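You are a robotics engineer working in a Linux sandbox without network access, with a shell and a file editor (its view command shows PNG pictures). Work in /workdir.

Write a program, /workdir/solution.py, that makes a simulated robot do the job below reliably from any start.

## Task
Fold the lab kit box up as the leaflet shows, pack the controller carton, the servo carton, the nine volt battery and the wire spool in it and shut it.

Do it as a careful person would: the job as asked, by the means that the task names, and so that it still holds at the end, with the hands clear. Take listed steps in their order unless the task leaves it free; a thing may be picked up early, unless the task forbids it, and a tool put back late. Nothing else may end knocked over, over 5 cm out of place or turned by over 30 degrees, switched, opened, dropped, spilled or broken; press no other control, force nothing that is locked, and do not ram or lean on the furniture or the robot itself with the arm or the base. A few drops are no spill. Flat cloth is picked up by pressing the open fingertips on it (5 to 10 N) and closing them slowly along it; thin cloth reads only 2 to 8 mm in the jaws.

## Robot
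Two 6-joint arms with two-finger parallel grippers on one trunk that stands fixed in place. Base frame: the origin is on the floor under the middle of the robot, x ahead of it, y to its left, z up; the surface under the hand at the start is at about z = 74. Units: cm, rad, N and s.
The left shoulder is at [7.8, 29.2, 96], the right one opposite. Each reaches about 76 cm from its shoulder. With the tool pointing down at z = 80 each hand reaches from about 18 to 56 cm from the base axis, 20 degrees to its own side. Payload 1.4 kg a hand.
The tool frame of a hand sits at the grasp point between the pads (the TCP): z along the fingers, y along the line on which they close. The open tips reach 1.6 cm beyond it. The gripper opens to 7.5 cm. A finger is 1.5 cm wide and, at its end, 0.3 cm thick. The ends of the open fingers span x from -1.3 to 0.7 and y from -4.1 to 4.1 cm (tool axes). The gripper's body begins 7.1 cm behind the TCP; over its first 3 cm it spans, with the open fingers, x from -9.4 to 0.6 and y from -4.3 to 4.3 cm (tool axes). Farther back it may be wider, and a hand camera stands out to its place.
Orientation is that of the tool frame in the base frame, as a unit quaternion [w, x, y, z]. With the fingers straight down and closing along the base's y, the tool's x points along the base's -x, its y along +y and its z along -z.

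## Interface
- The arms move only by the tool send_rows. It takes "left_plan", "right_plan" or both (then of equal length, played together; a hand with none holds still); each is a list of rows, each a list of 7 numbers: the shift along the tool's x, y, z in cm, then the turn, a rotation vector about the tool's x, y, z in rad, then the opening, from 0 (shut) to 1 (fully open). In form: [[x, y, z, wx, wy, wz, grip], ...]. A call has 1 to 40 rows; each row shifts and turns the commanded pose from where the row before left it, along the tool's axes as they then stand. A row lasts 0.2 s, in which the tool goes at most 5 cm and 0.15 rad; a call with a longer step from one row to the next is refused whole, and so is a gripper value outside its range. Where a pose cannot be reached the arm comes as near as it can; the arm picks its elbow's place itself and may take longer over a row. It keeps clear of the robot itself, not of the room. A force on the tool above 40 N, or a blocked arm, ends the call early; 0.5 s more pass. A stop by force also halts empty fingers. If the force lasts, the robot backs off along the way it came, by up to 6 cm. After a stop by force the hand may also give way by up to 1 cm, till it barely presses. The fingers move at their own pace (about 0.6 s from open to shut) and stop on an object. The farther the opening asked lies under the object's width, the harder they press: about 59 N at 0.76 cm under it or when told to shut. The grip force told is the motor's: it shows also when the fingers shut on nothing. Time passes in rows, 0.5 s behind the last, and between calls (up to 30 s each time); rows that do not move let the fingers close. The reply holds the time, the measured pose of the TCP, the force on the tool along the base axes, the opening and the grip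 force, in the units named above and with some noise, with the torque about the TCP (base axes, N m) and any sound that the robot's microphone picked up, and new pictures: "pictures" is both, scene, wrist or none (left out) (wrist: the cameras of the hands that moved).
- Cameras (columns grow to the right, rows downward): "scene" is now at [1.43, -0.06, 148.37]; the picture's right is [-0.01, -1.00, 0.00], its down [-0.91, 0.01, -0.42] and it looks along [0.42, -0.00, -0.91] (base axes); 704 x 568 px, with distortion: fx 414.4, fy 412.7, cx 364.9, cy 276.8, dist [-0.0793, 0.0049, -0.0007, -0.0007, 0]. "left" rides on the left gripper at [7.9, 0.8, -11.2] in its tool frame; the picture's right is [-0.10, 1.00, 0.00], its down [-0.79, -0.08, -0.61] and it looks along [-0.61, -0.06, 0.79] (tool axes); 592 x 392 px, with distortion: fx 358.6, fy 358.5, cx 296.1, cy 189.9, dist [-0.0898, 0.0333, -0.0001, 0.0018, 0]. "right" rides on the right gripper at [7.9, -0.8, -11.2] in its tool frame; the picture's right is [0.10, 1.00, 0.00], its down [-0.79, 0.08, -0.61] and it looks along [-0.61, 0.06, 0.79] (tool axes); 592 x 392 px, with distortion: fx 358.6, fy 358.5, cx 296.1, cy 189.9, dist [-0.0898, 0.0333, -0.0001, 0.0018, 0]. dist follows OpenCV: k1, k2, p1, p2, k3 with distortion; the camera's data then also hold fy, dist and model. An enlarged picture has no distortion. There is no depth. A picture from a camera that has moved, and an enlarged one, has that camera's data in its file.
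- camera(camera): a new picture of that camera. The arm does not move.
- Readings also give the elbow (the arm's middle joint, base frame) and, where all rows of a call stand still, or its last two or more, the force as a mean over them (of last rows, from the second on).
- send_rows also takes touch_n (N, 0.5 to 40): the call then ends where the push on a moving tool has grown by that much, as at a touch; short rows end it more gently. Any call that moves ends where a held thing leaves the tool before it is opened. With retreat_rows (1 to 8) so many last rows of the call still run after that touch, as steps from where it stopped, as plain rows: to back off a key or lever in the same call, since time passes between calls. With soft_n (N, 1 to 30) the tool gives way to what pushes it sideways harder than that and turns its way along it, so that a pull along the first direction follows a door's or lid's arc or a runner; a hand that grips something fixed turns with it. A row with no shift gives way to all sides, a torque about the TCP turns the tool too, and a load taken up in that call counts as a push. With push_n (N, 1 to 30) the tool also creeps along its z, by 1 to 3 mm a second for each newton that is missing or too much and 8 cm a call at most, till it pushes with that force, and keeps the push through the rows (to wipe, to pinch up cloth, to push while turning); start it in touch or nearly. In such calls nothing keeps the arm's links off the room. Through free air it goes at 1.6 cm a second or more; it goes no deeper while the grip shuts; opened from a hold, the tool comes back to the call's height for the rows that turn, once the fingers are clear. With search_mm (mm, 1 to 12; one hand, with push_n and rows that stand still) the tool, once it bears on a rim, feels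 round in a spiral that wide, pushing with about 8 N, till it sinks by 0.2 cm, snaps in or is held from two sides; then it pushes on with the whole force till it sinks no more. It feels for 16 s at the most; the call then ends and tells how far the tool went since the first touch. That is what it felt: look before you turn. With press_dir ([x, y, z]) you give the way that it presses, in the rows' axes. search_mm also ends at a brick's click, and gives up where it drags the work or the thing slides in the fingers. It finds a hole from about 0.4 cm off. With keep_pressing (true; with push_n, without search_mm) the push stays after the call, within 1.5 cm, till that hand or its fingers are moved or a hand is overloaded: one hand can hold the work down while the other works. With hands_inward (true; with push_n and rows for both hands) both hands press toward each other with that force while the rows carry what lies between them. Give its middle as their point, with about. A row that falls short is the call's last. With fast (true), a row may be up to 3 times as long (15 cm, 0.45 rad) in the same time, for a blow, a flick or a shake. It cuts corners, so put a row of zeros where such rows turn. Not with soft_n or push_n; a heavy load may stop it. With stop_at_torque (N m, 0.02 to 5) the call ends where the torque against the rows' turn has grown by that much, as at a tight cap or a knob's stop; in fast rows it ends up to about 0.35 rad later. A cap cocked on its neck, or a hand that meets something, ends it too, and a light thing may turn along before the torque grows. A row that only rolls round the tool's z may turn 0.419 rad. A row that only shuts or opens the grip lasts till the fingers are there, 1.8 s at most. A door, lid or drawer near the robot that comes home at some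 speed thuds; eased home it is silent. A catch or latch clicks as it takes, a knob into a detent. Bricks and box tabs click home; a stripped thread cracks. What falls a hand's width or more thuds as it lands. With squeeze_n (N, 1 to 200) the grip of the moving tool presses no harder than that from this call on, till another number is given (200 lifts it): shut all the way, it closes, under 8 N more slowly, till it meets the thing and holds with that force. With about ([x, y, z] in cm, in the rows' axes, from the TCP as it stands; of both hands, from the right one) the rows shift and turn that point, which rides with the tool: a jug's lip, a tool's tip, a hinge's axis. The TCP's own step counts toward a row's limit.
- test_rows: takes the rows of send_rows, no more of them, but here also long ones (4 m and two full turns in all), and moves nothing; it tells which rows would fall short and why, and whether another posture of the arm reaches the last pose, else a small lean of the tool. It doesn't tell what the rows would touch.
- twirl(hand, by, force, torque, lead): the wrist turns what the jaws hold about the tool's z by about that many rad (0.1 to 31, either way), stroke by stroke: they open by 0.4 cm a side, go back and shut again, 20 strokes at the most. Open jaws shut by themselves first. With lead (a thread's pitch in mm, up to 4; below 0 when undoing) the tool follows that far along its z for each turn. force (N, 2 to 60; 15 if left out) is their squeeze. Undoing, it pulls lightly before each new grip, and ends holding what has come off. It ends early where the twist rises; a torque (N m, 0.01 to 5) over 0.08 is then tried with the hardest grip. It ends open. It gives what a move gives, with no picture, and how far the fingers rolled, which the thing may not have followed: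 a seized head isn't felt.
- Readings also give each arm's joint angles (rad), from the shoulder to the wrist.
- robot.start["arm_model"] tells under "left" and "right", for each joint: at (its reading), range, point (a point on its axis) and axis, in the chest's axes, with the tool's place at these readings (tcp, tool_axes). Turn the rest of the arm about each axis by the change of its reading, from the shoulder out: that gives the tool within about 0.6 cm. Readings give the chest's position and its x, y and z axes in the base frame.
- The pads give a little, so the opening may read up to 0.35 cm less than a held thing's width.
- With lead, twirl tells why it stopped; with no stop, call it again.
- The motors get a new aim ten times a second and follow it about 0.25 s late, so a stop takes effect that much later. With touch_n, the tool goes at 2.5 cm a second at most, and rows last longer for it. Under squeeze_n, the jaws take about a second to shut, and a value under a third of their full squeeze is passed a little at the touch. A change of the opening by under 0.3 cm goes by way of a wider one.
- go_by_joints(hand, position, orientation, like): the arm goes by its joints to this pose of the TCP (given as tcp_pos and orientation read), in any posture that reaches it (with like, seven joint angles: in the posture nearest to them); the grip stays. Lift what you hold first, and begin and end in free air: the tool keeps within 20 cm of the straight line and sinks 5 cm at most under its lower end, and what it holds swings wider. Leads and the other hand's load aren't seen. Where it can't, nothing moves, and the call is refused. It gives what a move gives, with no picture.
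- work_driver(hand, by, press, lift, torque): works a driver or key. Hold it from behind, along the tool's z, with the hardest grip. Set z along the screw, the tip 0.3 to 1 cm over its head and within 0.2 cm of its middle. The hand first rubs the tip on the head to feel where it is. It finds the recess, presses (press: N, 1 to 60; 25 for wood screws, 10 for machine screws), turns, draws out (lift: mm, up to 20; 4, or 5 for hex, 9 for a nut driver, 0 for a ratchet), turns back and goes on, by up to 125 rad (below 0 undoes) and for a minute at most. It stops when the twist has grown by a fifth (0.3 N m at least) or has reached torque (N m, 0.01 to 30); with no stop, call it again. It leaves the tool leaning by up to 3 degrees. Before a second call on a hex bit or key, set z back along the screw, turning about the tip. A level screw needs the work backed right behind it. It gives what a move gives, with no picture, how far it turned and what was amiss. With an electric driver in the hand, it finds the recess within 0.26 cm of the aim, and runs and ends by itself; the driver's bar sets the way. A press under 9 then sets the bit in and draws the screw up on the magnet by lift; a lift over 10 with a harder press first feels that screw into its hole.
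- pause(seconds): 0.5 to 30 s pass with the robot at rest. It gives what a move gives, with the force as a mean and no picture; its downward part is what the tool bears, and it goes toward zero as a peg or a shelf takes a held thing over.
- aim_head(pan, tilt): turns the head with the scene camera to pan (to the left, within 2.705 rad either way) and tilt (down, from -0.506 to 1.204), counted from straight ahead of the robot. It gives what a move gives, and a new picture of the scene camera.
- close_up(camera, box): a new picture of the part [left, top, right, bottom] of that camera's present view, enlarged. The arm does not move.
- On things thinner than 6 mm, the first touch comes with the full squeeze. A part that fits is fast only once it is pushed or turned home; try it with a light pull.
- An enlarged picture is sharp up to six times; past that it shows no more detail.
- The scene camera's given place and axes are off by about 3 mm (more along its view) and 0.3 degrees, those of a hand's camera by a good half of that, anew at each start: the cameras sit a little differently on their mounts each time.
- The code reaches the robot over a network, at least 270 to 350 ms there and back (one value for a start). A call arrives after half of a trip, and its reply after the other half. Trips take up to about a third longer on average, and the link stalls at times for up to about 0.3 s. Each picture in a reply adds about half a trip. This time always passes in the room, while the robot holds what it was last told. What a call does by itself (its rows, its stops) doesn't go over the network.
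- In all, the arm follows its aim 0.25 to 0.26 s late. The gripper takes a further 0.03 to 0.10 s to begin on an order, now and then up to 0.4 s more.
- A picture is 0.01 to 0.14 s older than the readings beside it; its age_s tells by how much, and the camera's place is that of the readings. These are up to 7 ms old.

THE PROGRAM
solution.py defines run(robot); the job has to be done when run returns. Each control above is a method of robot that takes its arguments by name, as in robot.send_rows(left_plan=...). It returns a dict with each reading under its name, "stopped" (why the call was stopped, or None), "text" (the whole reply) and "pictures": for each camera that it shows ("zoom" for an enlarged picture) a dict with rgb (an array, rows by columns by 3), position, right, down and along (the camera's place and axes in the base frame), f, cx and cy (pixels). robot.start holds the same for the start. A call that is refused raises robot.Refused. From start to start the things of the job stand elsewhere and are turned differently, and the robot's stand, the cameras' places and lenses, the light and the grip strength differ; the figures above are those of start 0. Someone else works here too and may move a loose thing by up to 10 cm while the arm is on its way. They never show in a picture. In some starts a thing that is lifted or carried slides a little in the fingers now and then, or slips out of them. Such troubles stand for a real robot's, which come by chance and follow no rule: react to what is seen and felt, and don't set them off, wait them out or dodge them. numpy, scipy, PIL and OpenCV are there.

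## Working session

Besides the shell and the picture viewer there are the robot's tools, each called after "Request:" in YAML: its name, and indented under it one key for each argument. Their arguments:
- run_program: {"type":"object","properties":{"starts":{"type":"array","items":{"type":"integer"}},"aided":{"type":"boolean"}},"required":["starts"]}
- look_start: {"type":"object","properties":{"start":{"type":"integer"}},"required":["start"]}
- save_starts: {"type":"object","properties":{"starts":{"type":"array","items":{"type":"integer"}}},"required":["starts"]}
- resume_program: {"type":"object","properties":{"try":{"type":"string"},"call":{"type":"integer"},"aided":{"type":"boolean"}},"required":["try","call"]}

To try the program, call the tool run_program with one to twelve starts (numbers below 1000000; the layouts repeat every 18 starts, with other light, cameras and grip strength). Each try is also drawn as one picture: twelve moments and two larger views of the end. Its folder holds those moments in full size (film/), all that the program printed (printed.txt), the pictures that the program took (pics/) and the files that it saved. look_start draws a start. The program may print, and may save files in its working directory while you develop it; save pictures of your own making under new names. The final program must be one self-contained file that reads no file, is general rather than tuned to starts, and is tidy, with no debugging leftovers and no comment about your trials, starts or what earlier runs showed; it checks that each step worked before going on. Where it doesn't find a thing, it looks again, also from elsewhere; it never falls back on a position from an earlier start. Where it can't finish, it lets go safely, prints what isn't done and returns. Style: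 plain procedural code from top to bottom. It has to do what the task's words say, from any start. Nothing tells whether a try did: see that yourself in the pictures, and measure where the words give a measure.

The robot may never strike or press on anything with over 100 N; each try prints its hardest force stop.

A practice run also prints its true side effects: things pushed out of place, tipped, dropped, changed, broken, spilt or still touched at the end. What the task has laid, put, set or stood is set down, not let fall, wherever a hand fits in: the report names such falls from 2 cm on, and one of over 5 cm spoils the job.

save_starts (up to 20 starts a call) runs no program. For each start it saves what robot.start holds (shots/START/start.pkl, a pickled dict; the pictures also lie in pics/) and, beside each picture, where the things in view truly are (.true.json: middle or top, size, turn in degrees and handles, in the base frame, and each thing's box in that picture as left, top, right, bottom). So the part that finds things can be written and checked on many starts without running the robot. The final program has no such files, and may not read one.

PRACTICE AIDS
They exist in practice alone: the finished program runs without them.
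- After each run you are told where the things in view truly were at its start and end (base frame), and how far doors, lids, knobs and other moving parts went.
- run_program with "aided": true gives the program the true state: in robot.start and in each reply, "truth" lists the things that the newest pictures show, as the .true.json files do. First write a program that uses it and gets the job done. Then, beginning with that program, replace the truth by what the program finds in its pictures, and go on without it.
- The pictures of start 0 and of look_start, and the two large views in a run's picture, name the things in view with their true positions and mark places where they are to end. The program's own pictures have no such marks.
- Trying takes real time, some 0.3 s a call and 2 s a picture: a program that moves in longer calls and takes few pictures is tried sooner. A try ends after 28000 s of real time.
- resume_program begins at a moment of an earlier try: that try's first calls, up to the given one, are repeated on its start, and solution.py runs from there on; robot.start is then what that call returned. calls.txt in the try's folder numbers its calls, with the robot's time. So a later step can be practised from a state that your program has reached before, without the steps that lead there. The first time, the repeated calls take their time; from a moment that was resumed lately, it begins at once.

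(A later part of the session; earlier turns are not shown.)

View /tmp/a.png

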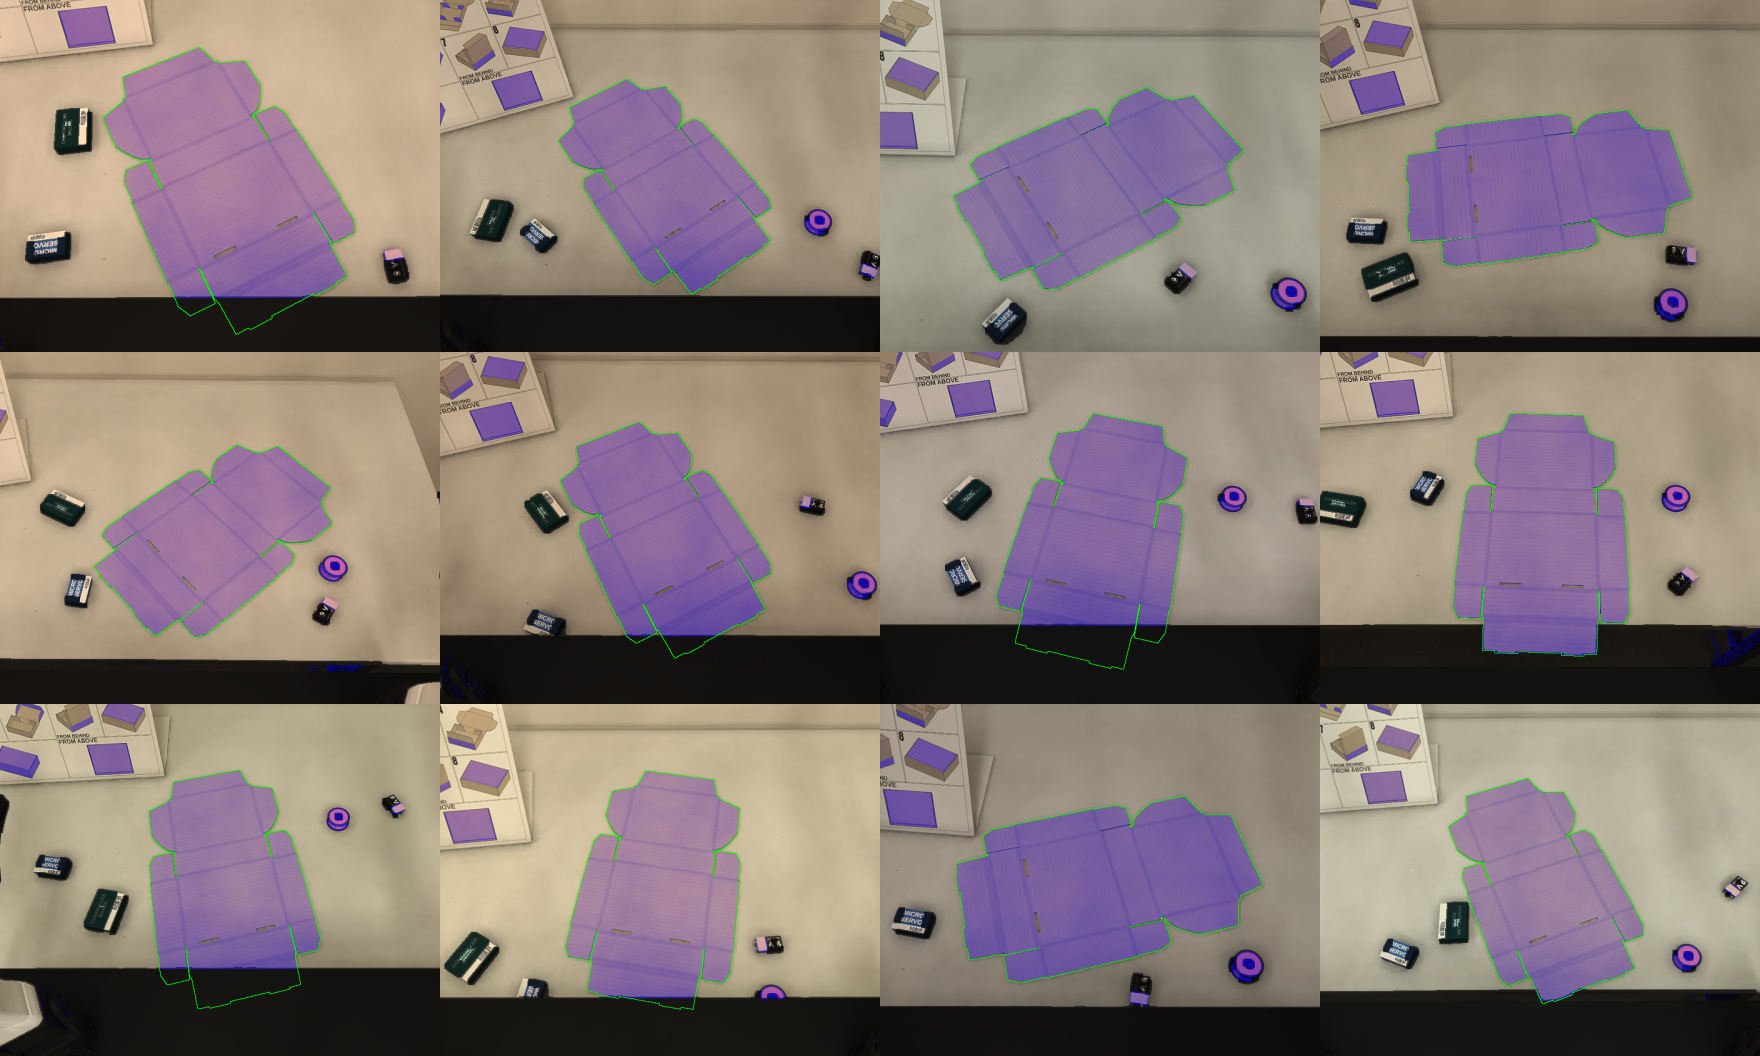

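```bash
cd /workdir; ls; ls dev; wc -l dev/*.py; cat dev/p1.py
```

```text
__pycache__
dev
pics
runs
shots
solution.py
start0
cal0.py
coll.py
dry.py
kin.py
lib2.py
log.txt
mk.sh
mont.py
old
p1.py
p2.py
pc.py
pl.py
res.sh
st2.py
st4.py
t1.py
t2.py
tv.py
vis0.py
   18 dev/cal0.py
   25 dev/coll.py
   10 dev/dry.py
   29 dev/kin.py
  170 dev/lib2.py
   13 dev/mont.py
  346 dev/p1.py
  212 dev/p2.py
   42 dev/pc.py
   37 dev/pl.py
  104 dev/st2.py
  129 dev/st4.py
   11 dev/t1.py
    7 dev/t2.py
   15 dev/tv.py
   65 dev/vis0.py
 1233 total
"""Fold the lab kit box as its leaflet shows, pack the four things in it and shut it.

Units are cm, N and degrees; joint angles are in rad. The box's own frame has its origin under
the middle of the floor, u toward the right side wall, v toward the lid and z up.
"""
import re
from itertools import product
from types import SimpleNamespace

import cv2
import numpy as np
from scipy.optimize import least_squares
from scipy.spatial.transform import Rotation

TABLE = 74.0
CARD = 0.28
U, V, UP = np.eye(3)
SIDE = {"left": 1, "right": -1}
OTHER = {"left": "right", "right": "left"}

link = SimpleNamespace(robot=None, reply=None, clicks=0)
arms = {}       # for each hand: its command, its last waypoint, its grip and its calibration
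box = {}        # the box's pose and the angle of each of its folds, as last seen
things = {}     # for each thing to pack: x, y and yaw, as last seen
mounts = {}     # for each camera: how it sits off its given place


class Setback(Exception):
    """A step went amiss; the hands are to be cleared and the box looked at anew."""


# ---------------------------------------------------------------- geometry

def spin(axis, rad):
    x, y, z = axis
    c, s = np.cos(rad), np.sin(rad)
    k = 1 - c
    return np.array([[c + x * x * k, x * y * k - z * s, x * z * k + y * s],
                     [x * y * k + z * s, c + y * y * k, y * z * k - x * s],
                     [x * z * k - y * s, y * z * k + x * s, c + z * z * k]])


def turn(axis, degrees):
    return spin(axis, np.radians(degrees))


def heading(degrees):
    return np.array([np.cos(np.radians(degrees)), np.sin(np.radians(degrees)), 0])


def lean(toward, degrees):
    """The turn that leans a hand's body toward a level direction."""
    return turn(np.cross(UP, toward) / np.linalg.norm(toward), degrees)


def tool_axes(fingers, camera):
    """Tool axes with the fingers along one direction and the camera toward the other."""
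    return np.c_[camera, np.cross(fingers, camera), fingers]


def upright(azimuth):
    return tool_axes(-UP, heading(azimuth))


def rigid(R, p):
    return np.r_[np.c_[R, p], [[0, 0, 0, 1]]]


def moved(T, points):
    return np.asarray(points) @ T[:3, :3].T + T[:3, 3]


def wrap(degrees):
    return (degrees + 180) % 360 - 180


def box_frame(model):
    R = Rotation.from_euler("ZYX", [model["yaw"], model["pitch"], model["roll"]], degrees=True)
    return rigid(R.as_matrix(), [model["x"], model["y"], model["z"]])


# ---------------------------------------------------------------- the arms

LIMITS = np.array([[-2.58, 3.02], [-1.536, 2.06], [0.035, 3.054],
                   [-1.536, 1.536], [0.035, 3.107], [-2.06, 2.06]])
WRIST_TO_TCP = np.array([4.4, 0, 16.63])
FLIP = np.diag([-1.0, 1, -1])
TIP = (0, 0, 1.6)
TCP = (0, 0, 0)

# The joints are soft: to press with a force, the command has to lie beyond the place wanted.
STIFFNESS = np.array([80, 80, 80, 10, 10, 10])            # N m / rad
FLEX = np.array([1, 0.6, 0.6, 9, 9, 9]) * 1e-3            # rad / N m, unseen by the motors
FRICTION = np.array([5, 12, 8.5, 9, 7, 6]) * 1e-3         # rad by which a joint trails
SAG = np.array([0, 0, 3.5, 0, 0, 0]) * 1e-3

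# Balls that cover a hand (tool axes, radius), and the room the robot keeps round each ball.
HAND_BALLS = np.array([[0, 0, 1, 0.7], [-1, 0, -1.5, 1.4], [-2.5, 0, -4.5, 2.6],
                       [-1, 2.7, -8.6, 1.6], [-1, -2.7, -8.6, 1.6], [-7.8, 2.7, -8.6, 1.6],
                       [-7.8, -2.7, -8.6, 1.6], [-4.4, 0, -10, 4.2], [-4.4, 0, -16.6, 4.2],
                       [3, 0, -11, 2.5], [8.5, 0, -12, 3]])
BALL_ROOM = np.array([2.8, 4.3, 4.5, 3.4, 3.4, 4, 4, 2.4, 0, 0, 0, 1.6, 2.6, 0.6, 2.5, 2.5])


def forward(hand, q):
    """The arm's points from its foot to the TCP, the tool's axes and the joints' axes."""
    s = SIDE[hand]
    foot = np.array([6, 30.0 * s, 96])
    R = spin(-s * UP, q[0])
    across = R[:, 1]
    shoulder = foot + 2 * R[:, 0]
    R = R @ spin(V, q[1])
    elbow = shoulder + 26.4 * R[:, 2]
    R = R @ spin(V, q[2] - np.pi / 2)
    forearm = elbow + R @ [24.5, 0, 6]
    R = R @ spin(V, q[3] - np.pi / 2)
    wrist = forearm - 7.4 * R[:, 2]
    swivel = s * R[:, 0]
    R = R @ spin(s * U, q[4] - np.pi / 2)
    roll = s * R[:, 2]
    R = R @ spin(s * UP, q[5]) @ FLIP
    points = np.array([foot, shoulder, elbow, forearm, wrist, wrist + R @ WRIST_TO_TCP])
    return points, R, np.array([-s * UP, across, across, across, swivel, roll])


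def inverse(hand, p, R):
    """Joint angles for a pose of the TCP, and how far they stay inside the arm's limits."""
    s = SIDE[hand]
    w = p - R @ WRIST_TO_TCP - [6, 30 * s, 96]
    yaw = np.arctan2(w[1], w[0])
    M = spin(UP, -yaw) @ R @ FLIP
    pitch = np.arctan2(M[0, 2], M[2, 2])
    out = np.hypot(w[0], w[1]) - 2 + 7.4 * np.sin(pitch)
    high = w[2] + 7.4 * np.cos(pitch)
    upper, lower = 26.4, np.hypot(24.5, 6)
    stretch = (out ** 2 + high ** 2 - upper ** 2 - lower ** 2) / (2 * upper * lower)
    bend = np.arccos(np.clip(stretch, -1, 1))
    shoulder = np.arctan2(out, high) - np.arctan2(lower * np.sin(bend), upper + lower * np.cos(bend))
    elbow = bend - np.arctan2(24.5, 6) + np.pi / 2
    q = np.array([-s * yaw, shoulder, elbow, pitch - shoulder - elbow + np.pi,
                  np.pi / 2 - s * np.arcsin(np.clip(M[1, 2], -1, 1)), s * np.arctan2(M[1, 0], M[1, 1])])
    return q, min((q - LIMITS[:, 0]).min(), (LIMITS[:, 1] - q).min(), bend - 0.25)


def torques(hand, q, p, force):
    points, _, axes = forward(hand, q)
    return (np.cross(p - points[[0, 1, 2, 3, 4, 4]], force) * axes).sum(axis=1) / 100


def balls(hand, q):
    points, R, _ = forward(hand, q)
    forearm = np.linspace(points[3], points[2], 5)
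    return np.r_[np.c_[points[-1] + HAND_BALLS[:, :3] @ R.T, HAND_BALLS[:, 3]], np.c_[forearm, [4.2] * 5]]


def body_gap(b):
    """Clearance of an arm's balls from the robot's base plate and shoulders."""
    x, y, z, r = b.T
    plate = np.hypot(np.maximum(x - 15.1, 0), np.maximum(z - 85.2, 0))
    shoulder = np.hypot(np.hypot(x - 7, abs(y) - 30), np.maximum(z - 98, 0)) - 3.9
    return min((plate - r - BALL_ROOM).min(), (shoulder - r - BALL_ROOM)[:len(HAND_BALLS)].min())


def arm_gap(a, b):
    return (np.linalg.norm(a[:, None, :3] - b[:, :3], axis=2) - a[:, None, 3] - b[:, 3]).min()


def waypoint(p, R, at=TIP, force=(0, 0, 0), grip=None, step=2.5, swing=False):
    """The tool's point `at` is to be at p and to press with `force`.

    It goes there by `step` cm a row, in a straight line or, with `swing`, joint by joint.
    """
    return SimpleNamespace(p=np.array(p, float), R=R, at=np.array(at, float),
                           force=np.array(force, float), grip=grip, step=step, swing=swing)


def on_box(p, R, at=TIP, force=(0, 0, 0), **how):
    """A waypoint given in the box's frame."""
    T = box_frame(box)
    return waypoint(moved(T, p), T[:3, :3] @ R, at, T[:3, :3] @ force, **how)


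def varied(w, **changes):
    return SimpleNamespace(**{**vars(w), **changes})


def raised(w, height, **changes):
    return varied(w, p=w.p + height * UP, force=np.zeros(3), **changes)


def joints_at(hand, w):
    return inverse(hand, w.p - w.R @ w.at, w.R)


def ease(hand, w):
    """How well the arm can take a waypoint (0: barely, 1: well), and its true and commanded balls."""
    q, margin = joints_at(hand, w)
    if margin < 0:
        return margin - 1, None
    command = q + torques(hand, q, w.p, w.force) * (1 / STIFFNESS + FLEX)
    points, R, _ = forward(hand, command)
    margin = min(margin, inverse(hand, points[-1], R)[1])
    strain = np.linalg.norm(points[-1] + R @ w.at - w.p)
    b = balls(hand, q)
    over_table = (b[2:, 2] - b[2:, 3]).min() - TABLE
    score = min(margin / 0.15, body_gap(b) / 1.5, (15 - strain) / 2, over_table - 1.5)
    return score, np.stack([b, balls(hand, command)])


# ---------------------------------------------------------------- moving

def read_pose(hand):
    R = Rotation.from_quat(link.reply[hand + "_orientation"], scalar_first=True)
    return np.array(link.reply[hand + "_tcp_pos"], float), R.as_matrix()


def read_joints(hand):
    return inverse(hand, *read_pose(hand))[0]


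def true_joints(hand):
    return read_joints(hand) + arms[hand].offset


def finger_gap(hand):
    return link.reply[hand + "_finger_gap"]


def take_stock(hand):
    """Go on from where the arm is read to be."""
    arm = arms[hand]
    points, R, _ = forward(hand, true_joints(hand))
    arm.command = read_pose(hand)
    arm.last = waypoint(points[-1], R, TCP)
    arm.drift = np.zeros(6)


def pose_between(hand, a, b, f):
    """The place of b's tool point and the tool's axes, a fraction f of the way from a to b."""
    start = a.p + a.R @ (b.at - a.at)
    straight = start + f * (b.p - start)
    if not b.swing:
        return straight, a.R @ Rotation.from_rotvec(f * Rotation.from_matrix(a.R.T @ b.R).as_rotvec()).as_matrix()
    points, R, _ = forward(hand, (1 - f) * joints_at(hand, a)[0] + f * joints_at(hand, b)[0])
    p = points[-1] + R @ b.at
    return np.r_[p[:2], max(p[2], straight[2])], R


def rows_needed(hand, a, b):
    parts = 8 if b.swing else 1
    poses = [pose_between(hand, a, b, f) for f in np.linspace(0, 1, parts + 1)]
    pace = max(max(np.linalg.norm(q - p) / b.step, Rotation.from_matrix(R.T @ S).magnitude() / 0.13)
               for (p, R), (q, S) in zip(poses, poses[1:]))
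    return int(max(1, np.ceil(max(parts * pace, np.linalg.norm(b.force - a.force) / 4) - 1e-6)))


def loaded_joints(hand, p, R, at, force):
    """Where the motors stand when the tool truly has this pose and force, and their torques."""
    q = inverse(hand, p - R @ at, R)[0]
    load = torques(hand, q, p, force)
    return q + FLEX * load, load


def rows_to(hand, b, count):
    """Rows from the hand's last waypoint to b, with allowance for load, friction and offsets."""
    arm = arms[hand]
    a = arm.last
    arm.grip = arm.grip if b.grip is None else b.grip
    before = loaded_joints(hand, a.p, a.R, a.at, a.force)[0]
    rows = []
    for f in np.arange(1, count + 1) / count:
        q, load = loaded_joints(hand, *pose_between(hand, a, b, f), b.at, a.force + f * (b.force - a.force))
        arm.drift = np.clip(arm.drift + (q - before) / 0.002, -1, 1)
        before = q
        q = q - arm.offset + FRICTION * arm.drift - SAG + load / STIFFNESS
        points, goal, _ = forward(hand, np.clip(q, LIMITS[:, 0] + 0.01, LIMITS[:, 1] - 0.01))
        p, R = arm.command
        shift = R.T @ (points[-1] - p)
        twist = Rotation.from_matrix(R.T @ goal).as_rotvec()
        scale = 1 / max(1, np.linalg.norm(twist) / 0.149, np.linalg.norm(shift) / 4.95)
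        arm.command = p + R @ shift * scale, R @ Rotation.from_rotvec(twist * scale).as_matrix()
        rows.append([*(shift * scale).tolist(), *(twist * scale).tolist(), float(arm.grip)])
    arm.last = b
    return rows


def move(paths, hold=0, tries=5, **options):
    """Take the hands in step through their lists of waypoints, then stand for `hold` rows."""
    kept = {hand: [varied(arms[hand].last, step=1, swing=False)] for hand in SIDE}
    legs = max(len(path) for path in paths.values())
    paths = {hand: path + path[-1:] * (legs - len(path)) for hand, path in paths.items()}
    rows = {hand: [] for hand in paths}
    leg_of_row = []
    for leg in range(legs):
        count = max(rows_needed(hand, arms[hand].last, path[leg]) for hand, path in paths.items())
        leg_of_row += [leg] * count
        for hand, path in paths.items():
            rows[hand] += rows_to(hand, path[leg], count)
    leg_of_row += [legs - 1] * hold
    for hand in paths:
        rows[hand] += [[0, 0, 0, 0, 0, 0, float(arms[hand].grip)]] * hold

    for first in range(0, len(leg_of_row), 40):
        plans = {hand + "_plan": rows[hand][first:first + 40] for hand in paths}
        link.reply = link.robot.send_rows(**plans, **options)
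        text = link.reply["text"]
        link.clicks += text.count("click")
        if "out of reach" in text:
            raise Setback("an arm could not reach its place")
        if "now the measured one" in text:
            if tries == 0:
                raise Setback("an arm was stopped again and again")
            for hand in SIDE:
                take_stock(hand)
            row = re.search(r"in row (\d+)", text)
            leg = leg_of_row[min(first + (int(row.group(1)) - 1 if row else 0), len(leg_of_row) - 1)]
            rest = {hand: [varied(w, step=0.8 * w.step) for w in path[leg:]] for hand, path in paths.items()}
            return move({**kept, **rest}, hold, tries - 1, **options)


def resting(hand):
    """Beside the work and out of the scene camera's view of it."""
    return waypoint((26, 44 * SIDE[hand], 96), upright(180), step=4.5, swing=True)


def rest(*hands):
    hands = [hand for hand in hands or SIDE if np.linalg.norm(arms[hand].last.p - resting(hand).p) > 0.1]
    if hands:
        move({hand: [resting(hand)] for hand in hands})


def anchor(hand):
    """Go to rest by an absolute command, so that the commanded pose is known exactly."""
    w = resting(hand)
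    p = w.p - w.R @ w.at
    try:
        link.reply = link.robot.go_by_joints(
            hand=hand, position=p.tolist(),
            orientation=Rotation.from_matrix(w.R).as_quat(scalar_first=True).tolist(),
            like=np.insert(joints_at(hand, w)[0], 2, 0).tolist())
    except link.robot.Refused:
        take_stock(hand)
        rest(hand)
        return
    take_stock(hand)
    arms[hand].command = p, w.R
```

```bash
cd /workdir; cat dev/p2.py; cat dev/pc.py; cat dev/coll.py; cat dev/tv.py
```

```text
# ---------------------------------------------------------------- the box's shape

def mirrored(points, s):
    return [(s * u, v) for u, v in points]


def whole(points):
    return points + mirrored(points, -1)


def blank_panels():
    """For each panel: the one it hangs on, a point of its crease, the way it extends, its corners."""
    panels = {
        "floor": (None, (0, 0), V, whole([(9.65, -7.65), (9.65, 7.65)])),
        "front": ("floor", (0, -7.65), -V, whole([(9.72, -7.65), (9.72, -12.97)])),
        "rim": ("front", (0, -12.97), -V, whole([(9.6, -12.97), (9.4, -13.64)])),
        "inner": ("rim", (0, -13.64), -V, whole([(9.38, -13.64), (9.1, -18.8)])),
        "back": ("floor", (0, 7.65), V, whole([(9.72, 7.65), (9.72, 12.97)])),
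        "lid": ("back", (0, 12.97), V, whole([(9.3, 12.97), (9.2, 27.29)])),
        "flap": ("lid", (0, 27.29), V, whole([(8.7, 27.29), (7.59, 31.92)])),
    }
    ear = [(10, 7.31), (14.8, 7.31), (14.8, 11.5), (13.85, 13.38), (10, 13.38)]
    wing = [(9.19, 26.8), (13.74, 25), (13.74, 18.55), (12.9, 16.9), (11.85, 15.3), (10.9, 14.3), (9.19, 13.6)]
    for name, s in (("left", -1), ("right", 1)):
        side = name + " side"
        panels[side] = ("floor", (9.65 * s, 0), s * U, mirrored(product((9.65, 14.97), (-7.45, 7.45)), s))
        panels[name + " back ear"] = (side, (0, 7.31), V, mirrored(ear, s))
        panels[name + " front ear"] = (side, (0, -7.31), -V, mirrored([(u, -v) for u, v in ear], s))
        panels[name + " wing"] = ("lid", (9.19 * s, 0), s * U, mirrored(wing, s))
        panels[name + " tab"] = ("inner", (0, -18.8), -V, mirrored(product((3.6, 7.1), (-18.8, -19.13)), s))
    return panels


PANELS = blank_panels()
POSE = ("x", "y", "yaw")


def panel_frames(model):
    """For each panel, the motion from the flat blank's coordinates to the base frame."""
    frames = {}
    for name, (parent, crease, way, _) in PANELS.items():
        R = turn(np.cross(way, UP), model.get(name, 0))
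        pivot = np.r_[crease, CARD / 2]
        frames[name] = (frames[parent] if parent else box_frame(model)) @ rigid(R, pivot - R @ pivot)
    return frames


def slab(corners, height):
    return np.array([(u, v, z) for u, v in corners for z in (0, height)])


def box_parts(model):
    return [moved(T, slab(PANELS[name][3], CARD)) for name, T in panel_frames(model).items()]


# ---------------------------------------------------------------- pictures

def twist(x):
    return rigid(Rotation.from_rotvec(x[3:]).as_matrix(), x[:3])


def tool_frame(hand, q):
    points, R, _ = forward(hand, q)
    return rigid(R, points[-1])


def as_view(picture, camera):
    """A picture without distortion, with the camera's pose as told and as calibrated."""
    K = np.array([[picture["f"], 0, picture["cx"]], [0, picture.get("fy", picture["f"]), picture["cy"]], [0, 0, 1]])
    rgb = np.asarray(picture["rgb"])
    if "dist" in picture:
        rgb = cv2.undistort(rgb, K, np.array(picture["dist"], float))
    axes = Rotation.from_matrix(np.c_[picture["right"], picture["down"], picture["along"]])
    view = SimpleNamespace(rgb=rgb, K=K, camera=camera, told=rigid(axes.as_matrix(), picture["position"]),
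                           q=read_joints(camera) if camera in SIDE else None)
    view.pose = camera_pose(view, mounts[camera], arms[camera].offset if camera in SIDE else None)
    return view


def camera_pose(view, mount, offset):
    pose = view.told @ twist(mount)
    if view.q is None:
        return pose
    return tool_frame(view.camera, view.q + offset) @ np.linalg.inv(tool_frame(view.camera, view.q)) @ pose


def shoot(camera):
    return as_view(link.robot.camera(camera=camera)["pictures"][camera], camera)


def project(view, points):
    seen = (np.asarray(points) - view.pose[:3, 3]) @ view.pose[:3, :3] @ view.K.T
    return seen[..., :2] / np.maximum(seen[..., 2:], 1)


def on_level(view, pixel, z):
    ray = view.pose[:3, :3] @ np.linalg.solve(view.K, np.r_[pixel, 1])
    return view.pose[:3, 3] + ray * (z - view.pose[2, 3]) / ray[2]


def close_up(points, margin):
    """An enlarged scene picture of these points and a margin (pixels) round them."""
    pixels = project(link.scene, points)
    limit = link.scene.rgb.shape[1::-1]
    corners = np.r_[np.clip(pixels.min(axis=0) - margin, 0, np.subtract(limit, 40)),
                    np.clip(pixels.max(axis=0) + margin, 40, limit)]
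    reply = link.robot.close_up(camera="scene", box=corners.astype(int).tolist())
    return as_view(reply["pictures"]["zoom"], "scene")


def from_above(view, image, middle, half, cell, z):
    """The image laid out on the level z: rows run along x, columns along y."""
    steps = np.arange(-half, half + cell / 2, cell)
    x, y = np.meshgrid(middle[0] + steps, middle[1] + steps, indexing="ij")
    pixels = project(view, np.dstack([x, y, np.full_like(x, z)])).astype(np.float32)
    return cv2.remap(image, pixels[..., 0], pixels[..., 1], cv2.INTER_LINEAR)


def colours(view):
    """Logs of the picture's red, green and blue, counted from the pale table's."""
    logs = np.log(cv2.GaussianBlur(view.rgb.astype(np.float32), (0, 0), 0.8) + 3)
    sample = logs[::4, ::4].reshape(-1, 3)
    warmth = sample[:, 0] - sample[:, 2]
    lit = sample[:, 1] > np.percentile(sample[:, 1], 90) - 0.45
    pale = lit & (warmth < np.percentile(warmth[lit], 15) + 0.2)
    return logs - np.median(sample[pale], axis=0)


def grown(mask, pixels):
    return cv2.dilate(mask.astype(np.uint8), np.ones((2 * pixels + 1,) * 2)) > 0


def card_map(view):
    """How much each pixel is card (0 to 1), and whether the picture can tell there."""
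    logs = colours(view)
    warmth = logs[..., 0] - logs[..., 2]
    brown = (warmth > 0.25) & (logs[..., 1] > -1)
    card = np.clip((warmth / np.median(warmth[brown] if brown.any() else 0.5) - 0.2) / 0.6, 0, 1)
    dark = (logs[..., 1] < -0.6) & (card < 0.7) | (logs[..., 1] < -1.4) | (logs[..., 0] - logs[..., 1] < -0.3)
    hidden = grown(~grown(~dark, 2), 4)
    if view.camera == "scene":
        cover = np.zeros(card.shape, np.uint8)
        for hand in SIDE:
            for *centre, radius in balls(hand, true_joints(hand))[7:]:
                size = view.K[0, 0] * (radius + 0.5) / np.linalg.norm(centre - view.pose[:3, 3])
                cv2.circle(cover, np.clip(project(view, centre), -1e4, 1e4).astype(int).tolist(), int(size), 1, -1)
        hidden |= cover > 0
    return card, (~hidden).astype(np.float32)


def outline_image(view, parts, shrink=1):
    """How much of each pixel, in a picture shrunk so many times, the convex parts cover."""
    height, width = np.array(view.rgb.shape[:2]) // shrink
    canvas = np.zeros((4 * height, 4 * width), np.uint8)
    for part in parts:
        corners = ((project(view, part) + 0.5) * 4 / shrink - 0.5) * 8
        cv2.fillConvexPoly(canvas, cv2.convexHull(np.clip(corners, -2e5, 2e5).astype(np.int32)), 255, shift=3)
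    return cv2.resize(canvas, (width, height), interpolation=cv2.INTER_AREA).astype(np.float32) / 255


# ---------------------------------------------------------------- finding the box

def find_blank(view):
    """The pose of the flat blank, by trying all places and turns on the table."""
    card, known = card_map(view)
    middle, half, cell = np.array([45, 0]), 70, 0.5
    table = from_above(view, (2 * card - 1) * known, middle, half, cell, TABLE)
    tries = []
    for yaw in range(-180, 180, 5):
        model = dict(x=0, y=0, z=0, yaw=yaw, pitch=0, roll=0)
        shape = np.zeros((141, 141), np.float32)
        for part in box_parts(model):
            cv2.fillConvexPoly(shape, cv2.convexHull(np.round(part[:, 1::-1] / cell + 70).astype(np.int32)), 1)
        _, score, _, place = cv2.minMaxLoc(cv2.matchTemplate(table, shape / shape.sum(), cv2.TM_CCORR))
        tries.append((score, *(middle - half + cell * (np.array(place[::-1]) + 70)), yaw))
    score, x, y, yaw = max(tries)
    return dict(x=x, y=y, z=TABLE, yaw=yaw, pitch=0, roll=0) if score > 0.5 else None


def fit_box(view, guess, free, scanned=()):
    """Adjust the free numbers of the model till its outline covers the card in the view.

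    The angles named in `scanned` are first tried over their whole range. Returns the model,
    the share of it that is not borne out, and how firmly the view fixes each free number.
    """
    size = np.array(view.rgb.shape[1::-1]) // 2
    card, known = (cv2.resize(m[:2 * size[1], :2 * size[0]], size, interpolation=cv2.INTER_AREA)
                   for m in card_map(view))
    model = dict(guess)
    unit = np.array([0.1 if name in ("x", "y", "z") else 1.0 if name in PANELS else 0.4 for name in free])

    def misfit(changes, blur=0):
        wrong = (outline_image(view, box_parts({**model, **changes}), 2) - card) * known
        return cv2.GaussianBlur(wrong, (0, 0), blur).ravel() if blur else wrong

    for blur in (12, 12, 12, 6, 6, 6, 3, 3, 1.5, 1.5, 1, 1):
        if blur == 6 or blur == 3:
            for name in scanned:
                model[name] = min(guess[name] + np.arange(-120, 61, 8), key=lambda angle: (
                    abs(misfit({name: angle})).sum() + 1.5 * abs(angle - guess[name])))
        steps = unit * max(1, blur / 2)
        J = np.stack([misfit({name: model[name] + h}, blur) - misfit({name: model[name] - h}, blur)
                      for name, h in zip(free, steps)], axis=1) / (2 * steps)
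        firmness = J.T @ J
        pull = np.diag([0.01 * (name in PANELS) + 1e-3 for name in free]) / blur
        for name, change in zip(free, np.linalg.solve(firmness + pull, J.T @ misfit({}, blur))):
            model[name] -= change
    shape = outline_image(view, box_parts(model), 2) * known
    rim = cv2.dilate(shape, np.ones((13, 13)))
    return model, (abs(misfit({})) * rim).sum() / max(shape.sum(), 1), firmness
THINGS = {
    "controller carton": SimpleNamespace(size=(7.5, 5.2, 2.0), berth=(4.2, -2.4)),
    "servo carton": SimpleNamespace(size=(5.6, 3.8, 2.0), berth=(-3.6, -3.1)),
    "nine volt battery": SimpleNamespace(size=(4.8, 2.6, 1.7), berth=(3.9, 3.8)),
    "wire spool": SimpleNamespace(size=(4.8, 4.8, 2.0), berth=(-3.4, 2.6)),
}
def viewpoints(hand, count=7):
    """Poses from which the hand's camera sees the blank, as unlike each other as may be."""
    middle = moved(box_frame(box), (0, 4, 0))
    found = []
    for azimuth, toward, tilt in product(range(0, 360, 20), range(0, 360, 45), (15, 35)):
        R = lean(heading(toward), tilt) @ upright(azimuth)
        sight = R @ (-0.53, 0, 0.85)
        w = waypoint(middle - 33 * sight - R @ (7.9, 0, -11.2), R, TCP, grip=1, step=4.5, swing=True)
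        score, b = ease(hand, w)
        if score > 0.8 and sight[2] < -0.7 and w.p[2] > TABLE + 10 and w.p[1] * SIDE[hand] > -12:
            x, y, _, r = b[0].T
            if np.all((x + r < 50) | (y < 12)):
                found.append((joints_at(hand, w)[0], w))
    chosen = [min(found, key=lambda view: view[0][5])]
    while len(chosen) < count:
        chosen.append(max(found, key=lambda view: min(
            np.linalg.norm((view[0] - q) * (2, 2, 2, 2, 2, 1)) for q, _ in chosen)))
    return [w for _, w in sorted(chosen, key=lambda view: view[0][5])]

def backed(w, by, aside=0, **changes):
    return varied(w, p=w.p + w.R @ (aside, 0, -by), force=np.zeros(3), **changes)

def grips(name, plain=False):
    """Ways to grip a thing, best first: (merit, hand, waypoint)."""
    x, y, yaw = things[name]
    length, width, _ = THINGS[name].size
    turns = range(0, 360, 30) if length == width else (0, 180) if plain or length > 6 else (0, 90, 180, 270)
    slants = [(0, 0)] if plain else product((0, 12, -12, 24, -24, 36, -36), (0, 10, -10, 20, -20))
    found = []
    for hand, by, (pitch, roll) in product(SIDE, turns, slants):
        R = upright(yaw + by) @ turn(V, pitch) @ turn(U, roll)
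        w = waypoint((x, y, TABLE + 0.3 + 3.9 * abs(R[2, 1]) + 0.6 * abs(R[2, 0])), R, grip=1, step=1.5)
        score = min(ease(hand, w)[0], ease(hand, backed(w, 9, 4))[0], 1)
        if score > 0.1:
            found.append((score - abs(pitch) / 60 - abs(roll) / 20 + SIDE[hand] * y / 200, hand, w,(by,pitch,roll,round(score,2))))
    return sorted(found, key=lambda grip: -grip[0])
import pickle
def keep(tag,r,cam):
    link.n+=1;pic=dict(r['pictures'][cam]);pic['truth']=r.get('truth');pic['last']={k:v for k,v in link.reply.items() if k not in('pictures','truth')}
    pickle.dump(pic,open('c%02d_%s.pkl'%(link.n,tag),'wb'));return pic
def run(robot):
    link.robot=robot;link.reply=robot.start;link.n=0
    for h in SIDE:
        arms[h]=SimpleNamespace(offset=np.zeros(6),grip=1);take_stock(h)
    for h in SIDE: anchor(h)
    r=robot.aim_head(pan=0,tilt=1.1);link.reply=r;sc=keep('scene',r,'scene')
    T={t['name']:t for t in robot.start['truth']+r['truth']};b=T['lab kit box'];box.update(x=b['centre'][0],y=b['centre'][1],z=74,yaw=b['yaw'],pitch=0,roll=0)
    def px(P):
        d=np.array(P)-sc['position'];return np.array([d@sc['right'],d@sc['down']])/(d@sc['along'])*sc['f']+(sc['cx'],sc['cy'])
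    def zoom(tag,P,half):
        c=px(P);keep(tag,robot.close_up(camera='scene',box=[int(max(0,c[0]-half)),int(max(0,c[1]-half*.8)),int(min(704,c[0]+half)),int(min(568,c[1]+half*.8))]),'zoom')
    zoom('blank',moved(box_frame(box),(0,5,0)),175)
    for k in THINGS: things[k]=(*T[k]['centre'][:2],T[k]['yaw']);zoom('z'+k[:3],(*things[k][:2],75),58)
    try:
        for h in SIDE:
            for w in viewpoints(h):
                move({h:[w]},hold=1);keep(h,robot.camera(camera=h),h)
            rest(h)
        for k in THINGS:
            _,h,w,_=grips(k)[0];move({h:[backed(w,9,4,swing=True,step=4.5)]},hold=1);keep('h'+k[:3]+'_'+h,robot.camera(camera=h),h);rest(h)
    except Setback as e: print(e,link.reply['text'][:300])
import pickle,glob,time,sys
exec(open('/workdir/dev/p1.py').read());exec(open('/workdir/dev/p2.py').read())
np.set_printoptions(precision=2,suppress=True,linewidth=200)
def reset():
    for h in SIDE: arms[h]=SimpleNamespace(offset=np.zeros(6))
    for c in ('left','right','scene'): mounts[c]=np.zeros(6)
def load(f,cam='scene'):
    p=pickle.load(open(f,'rb'));link.reply=p['last'];v=as_view(p,cam);v.T={t['name']:t for t in (p.get('truth') or p.get('reply',{}).get('truth',[]))};return v
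def overlay(v,m):
    card,known=card_map(v);im=v.rgb.copy();im[known<.5]//=3;im[...,2]=np.maximum(im[...,2],(card*160).astype(np.uint8))
    o=outline_image(v,box_parts(m))>.5;im[grown(o,1)&~o]=(0,255,0);return im
def sheet(ims,cols,w=440):
    ims=[cv2.resize(i,(w,int(w*.8)),interpolation=cv2.INTER_AREA) for i in ims];ims+=[ims[0]*0]*(-len(ims)%cols)
    cv2.imwrite('/tmp/a.png',np.vstack([np.hstack(ims[i:i+cols]) for i in range(0,len(ims),cols)])[...,::-1])
RUNS=sorted(glob.glob('/workdir/runs/062_*'),key=lambda s:int(s.split('start')[1]))
```

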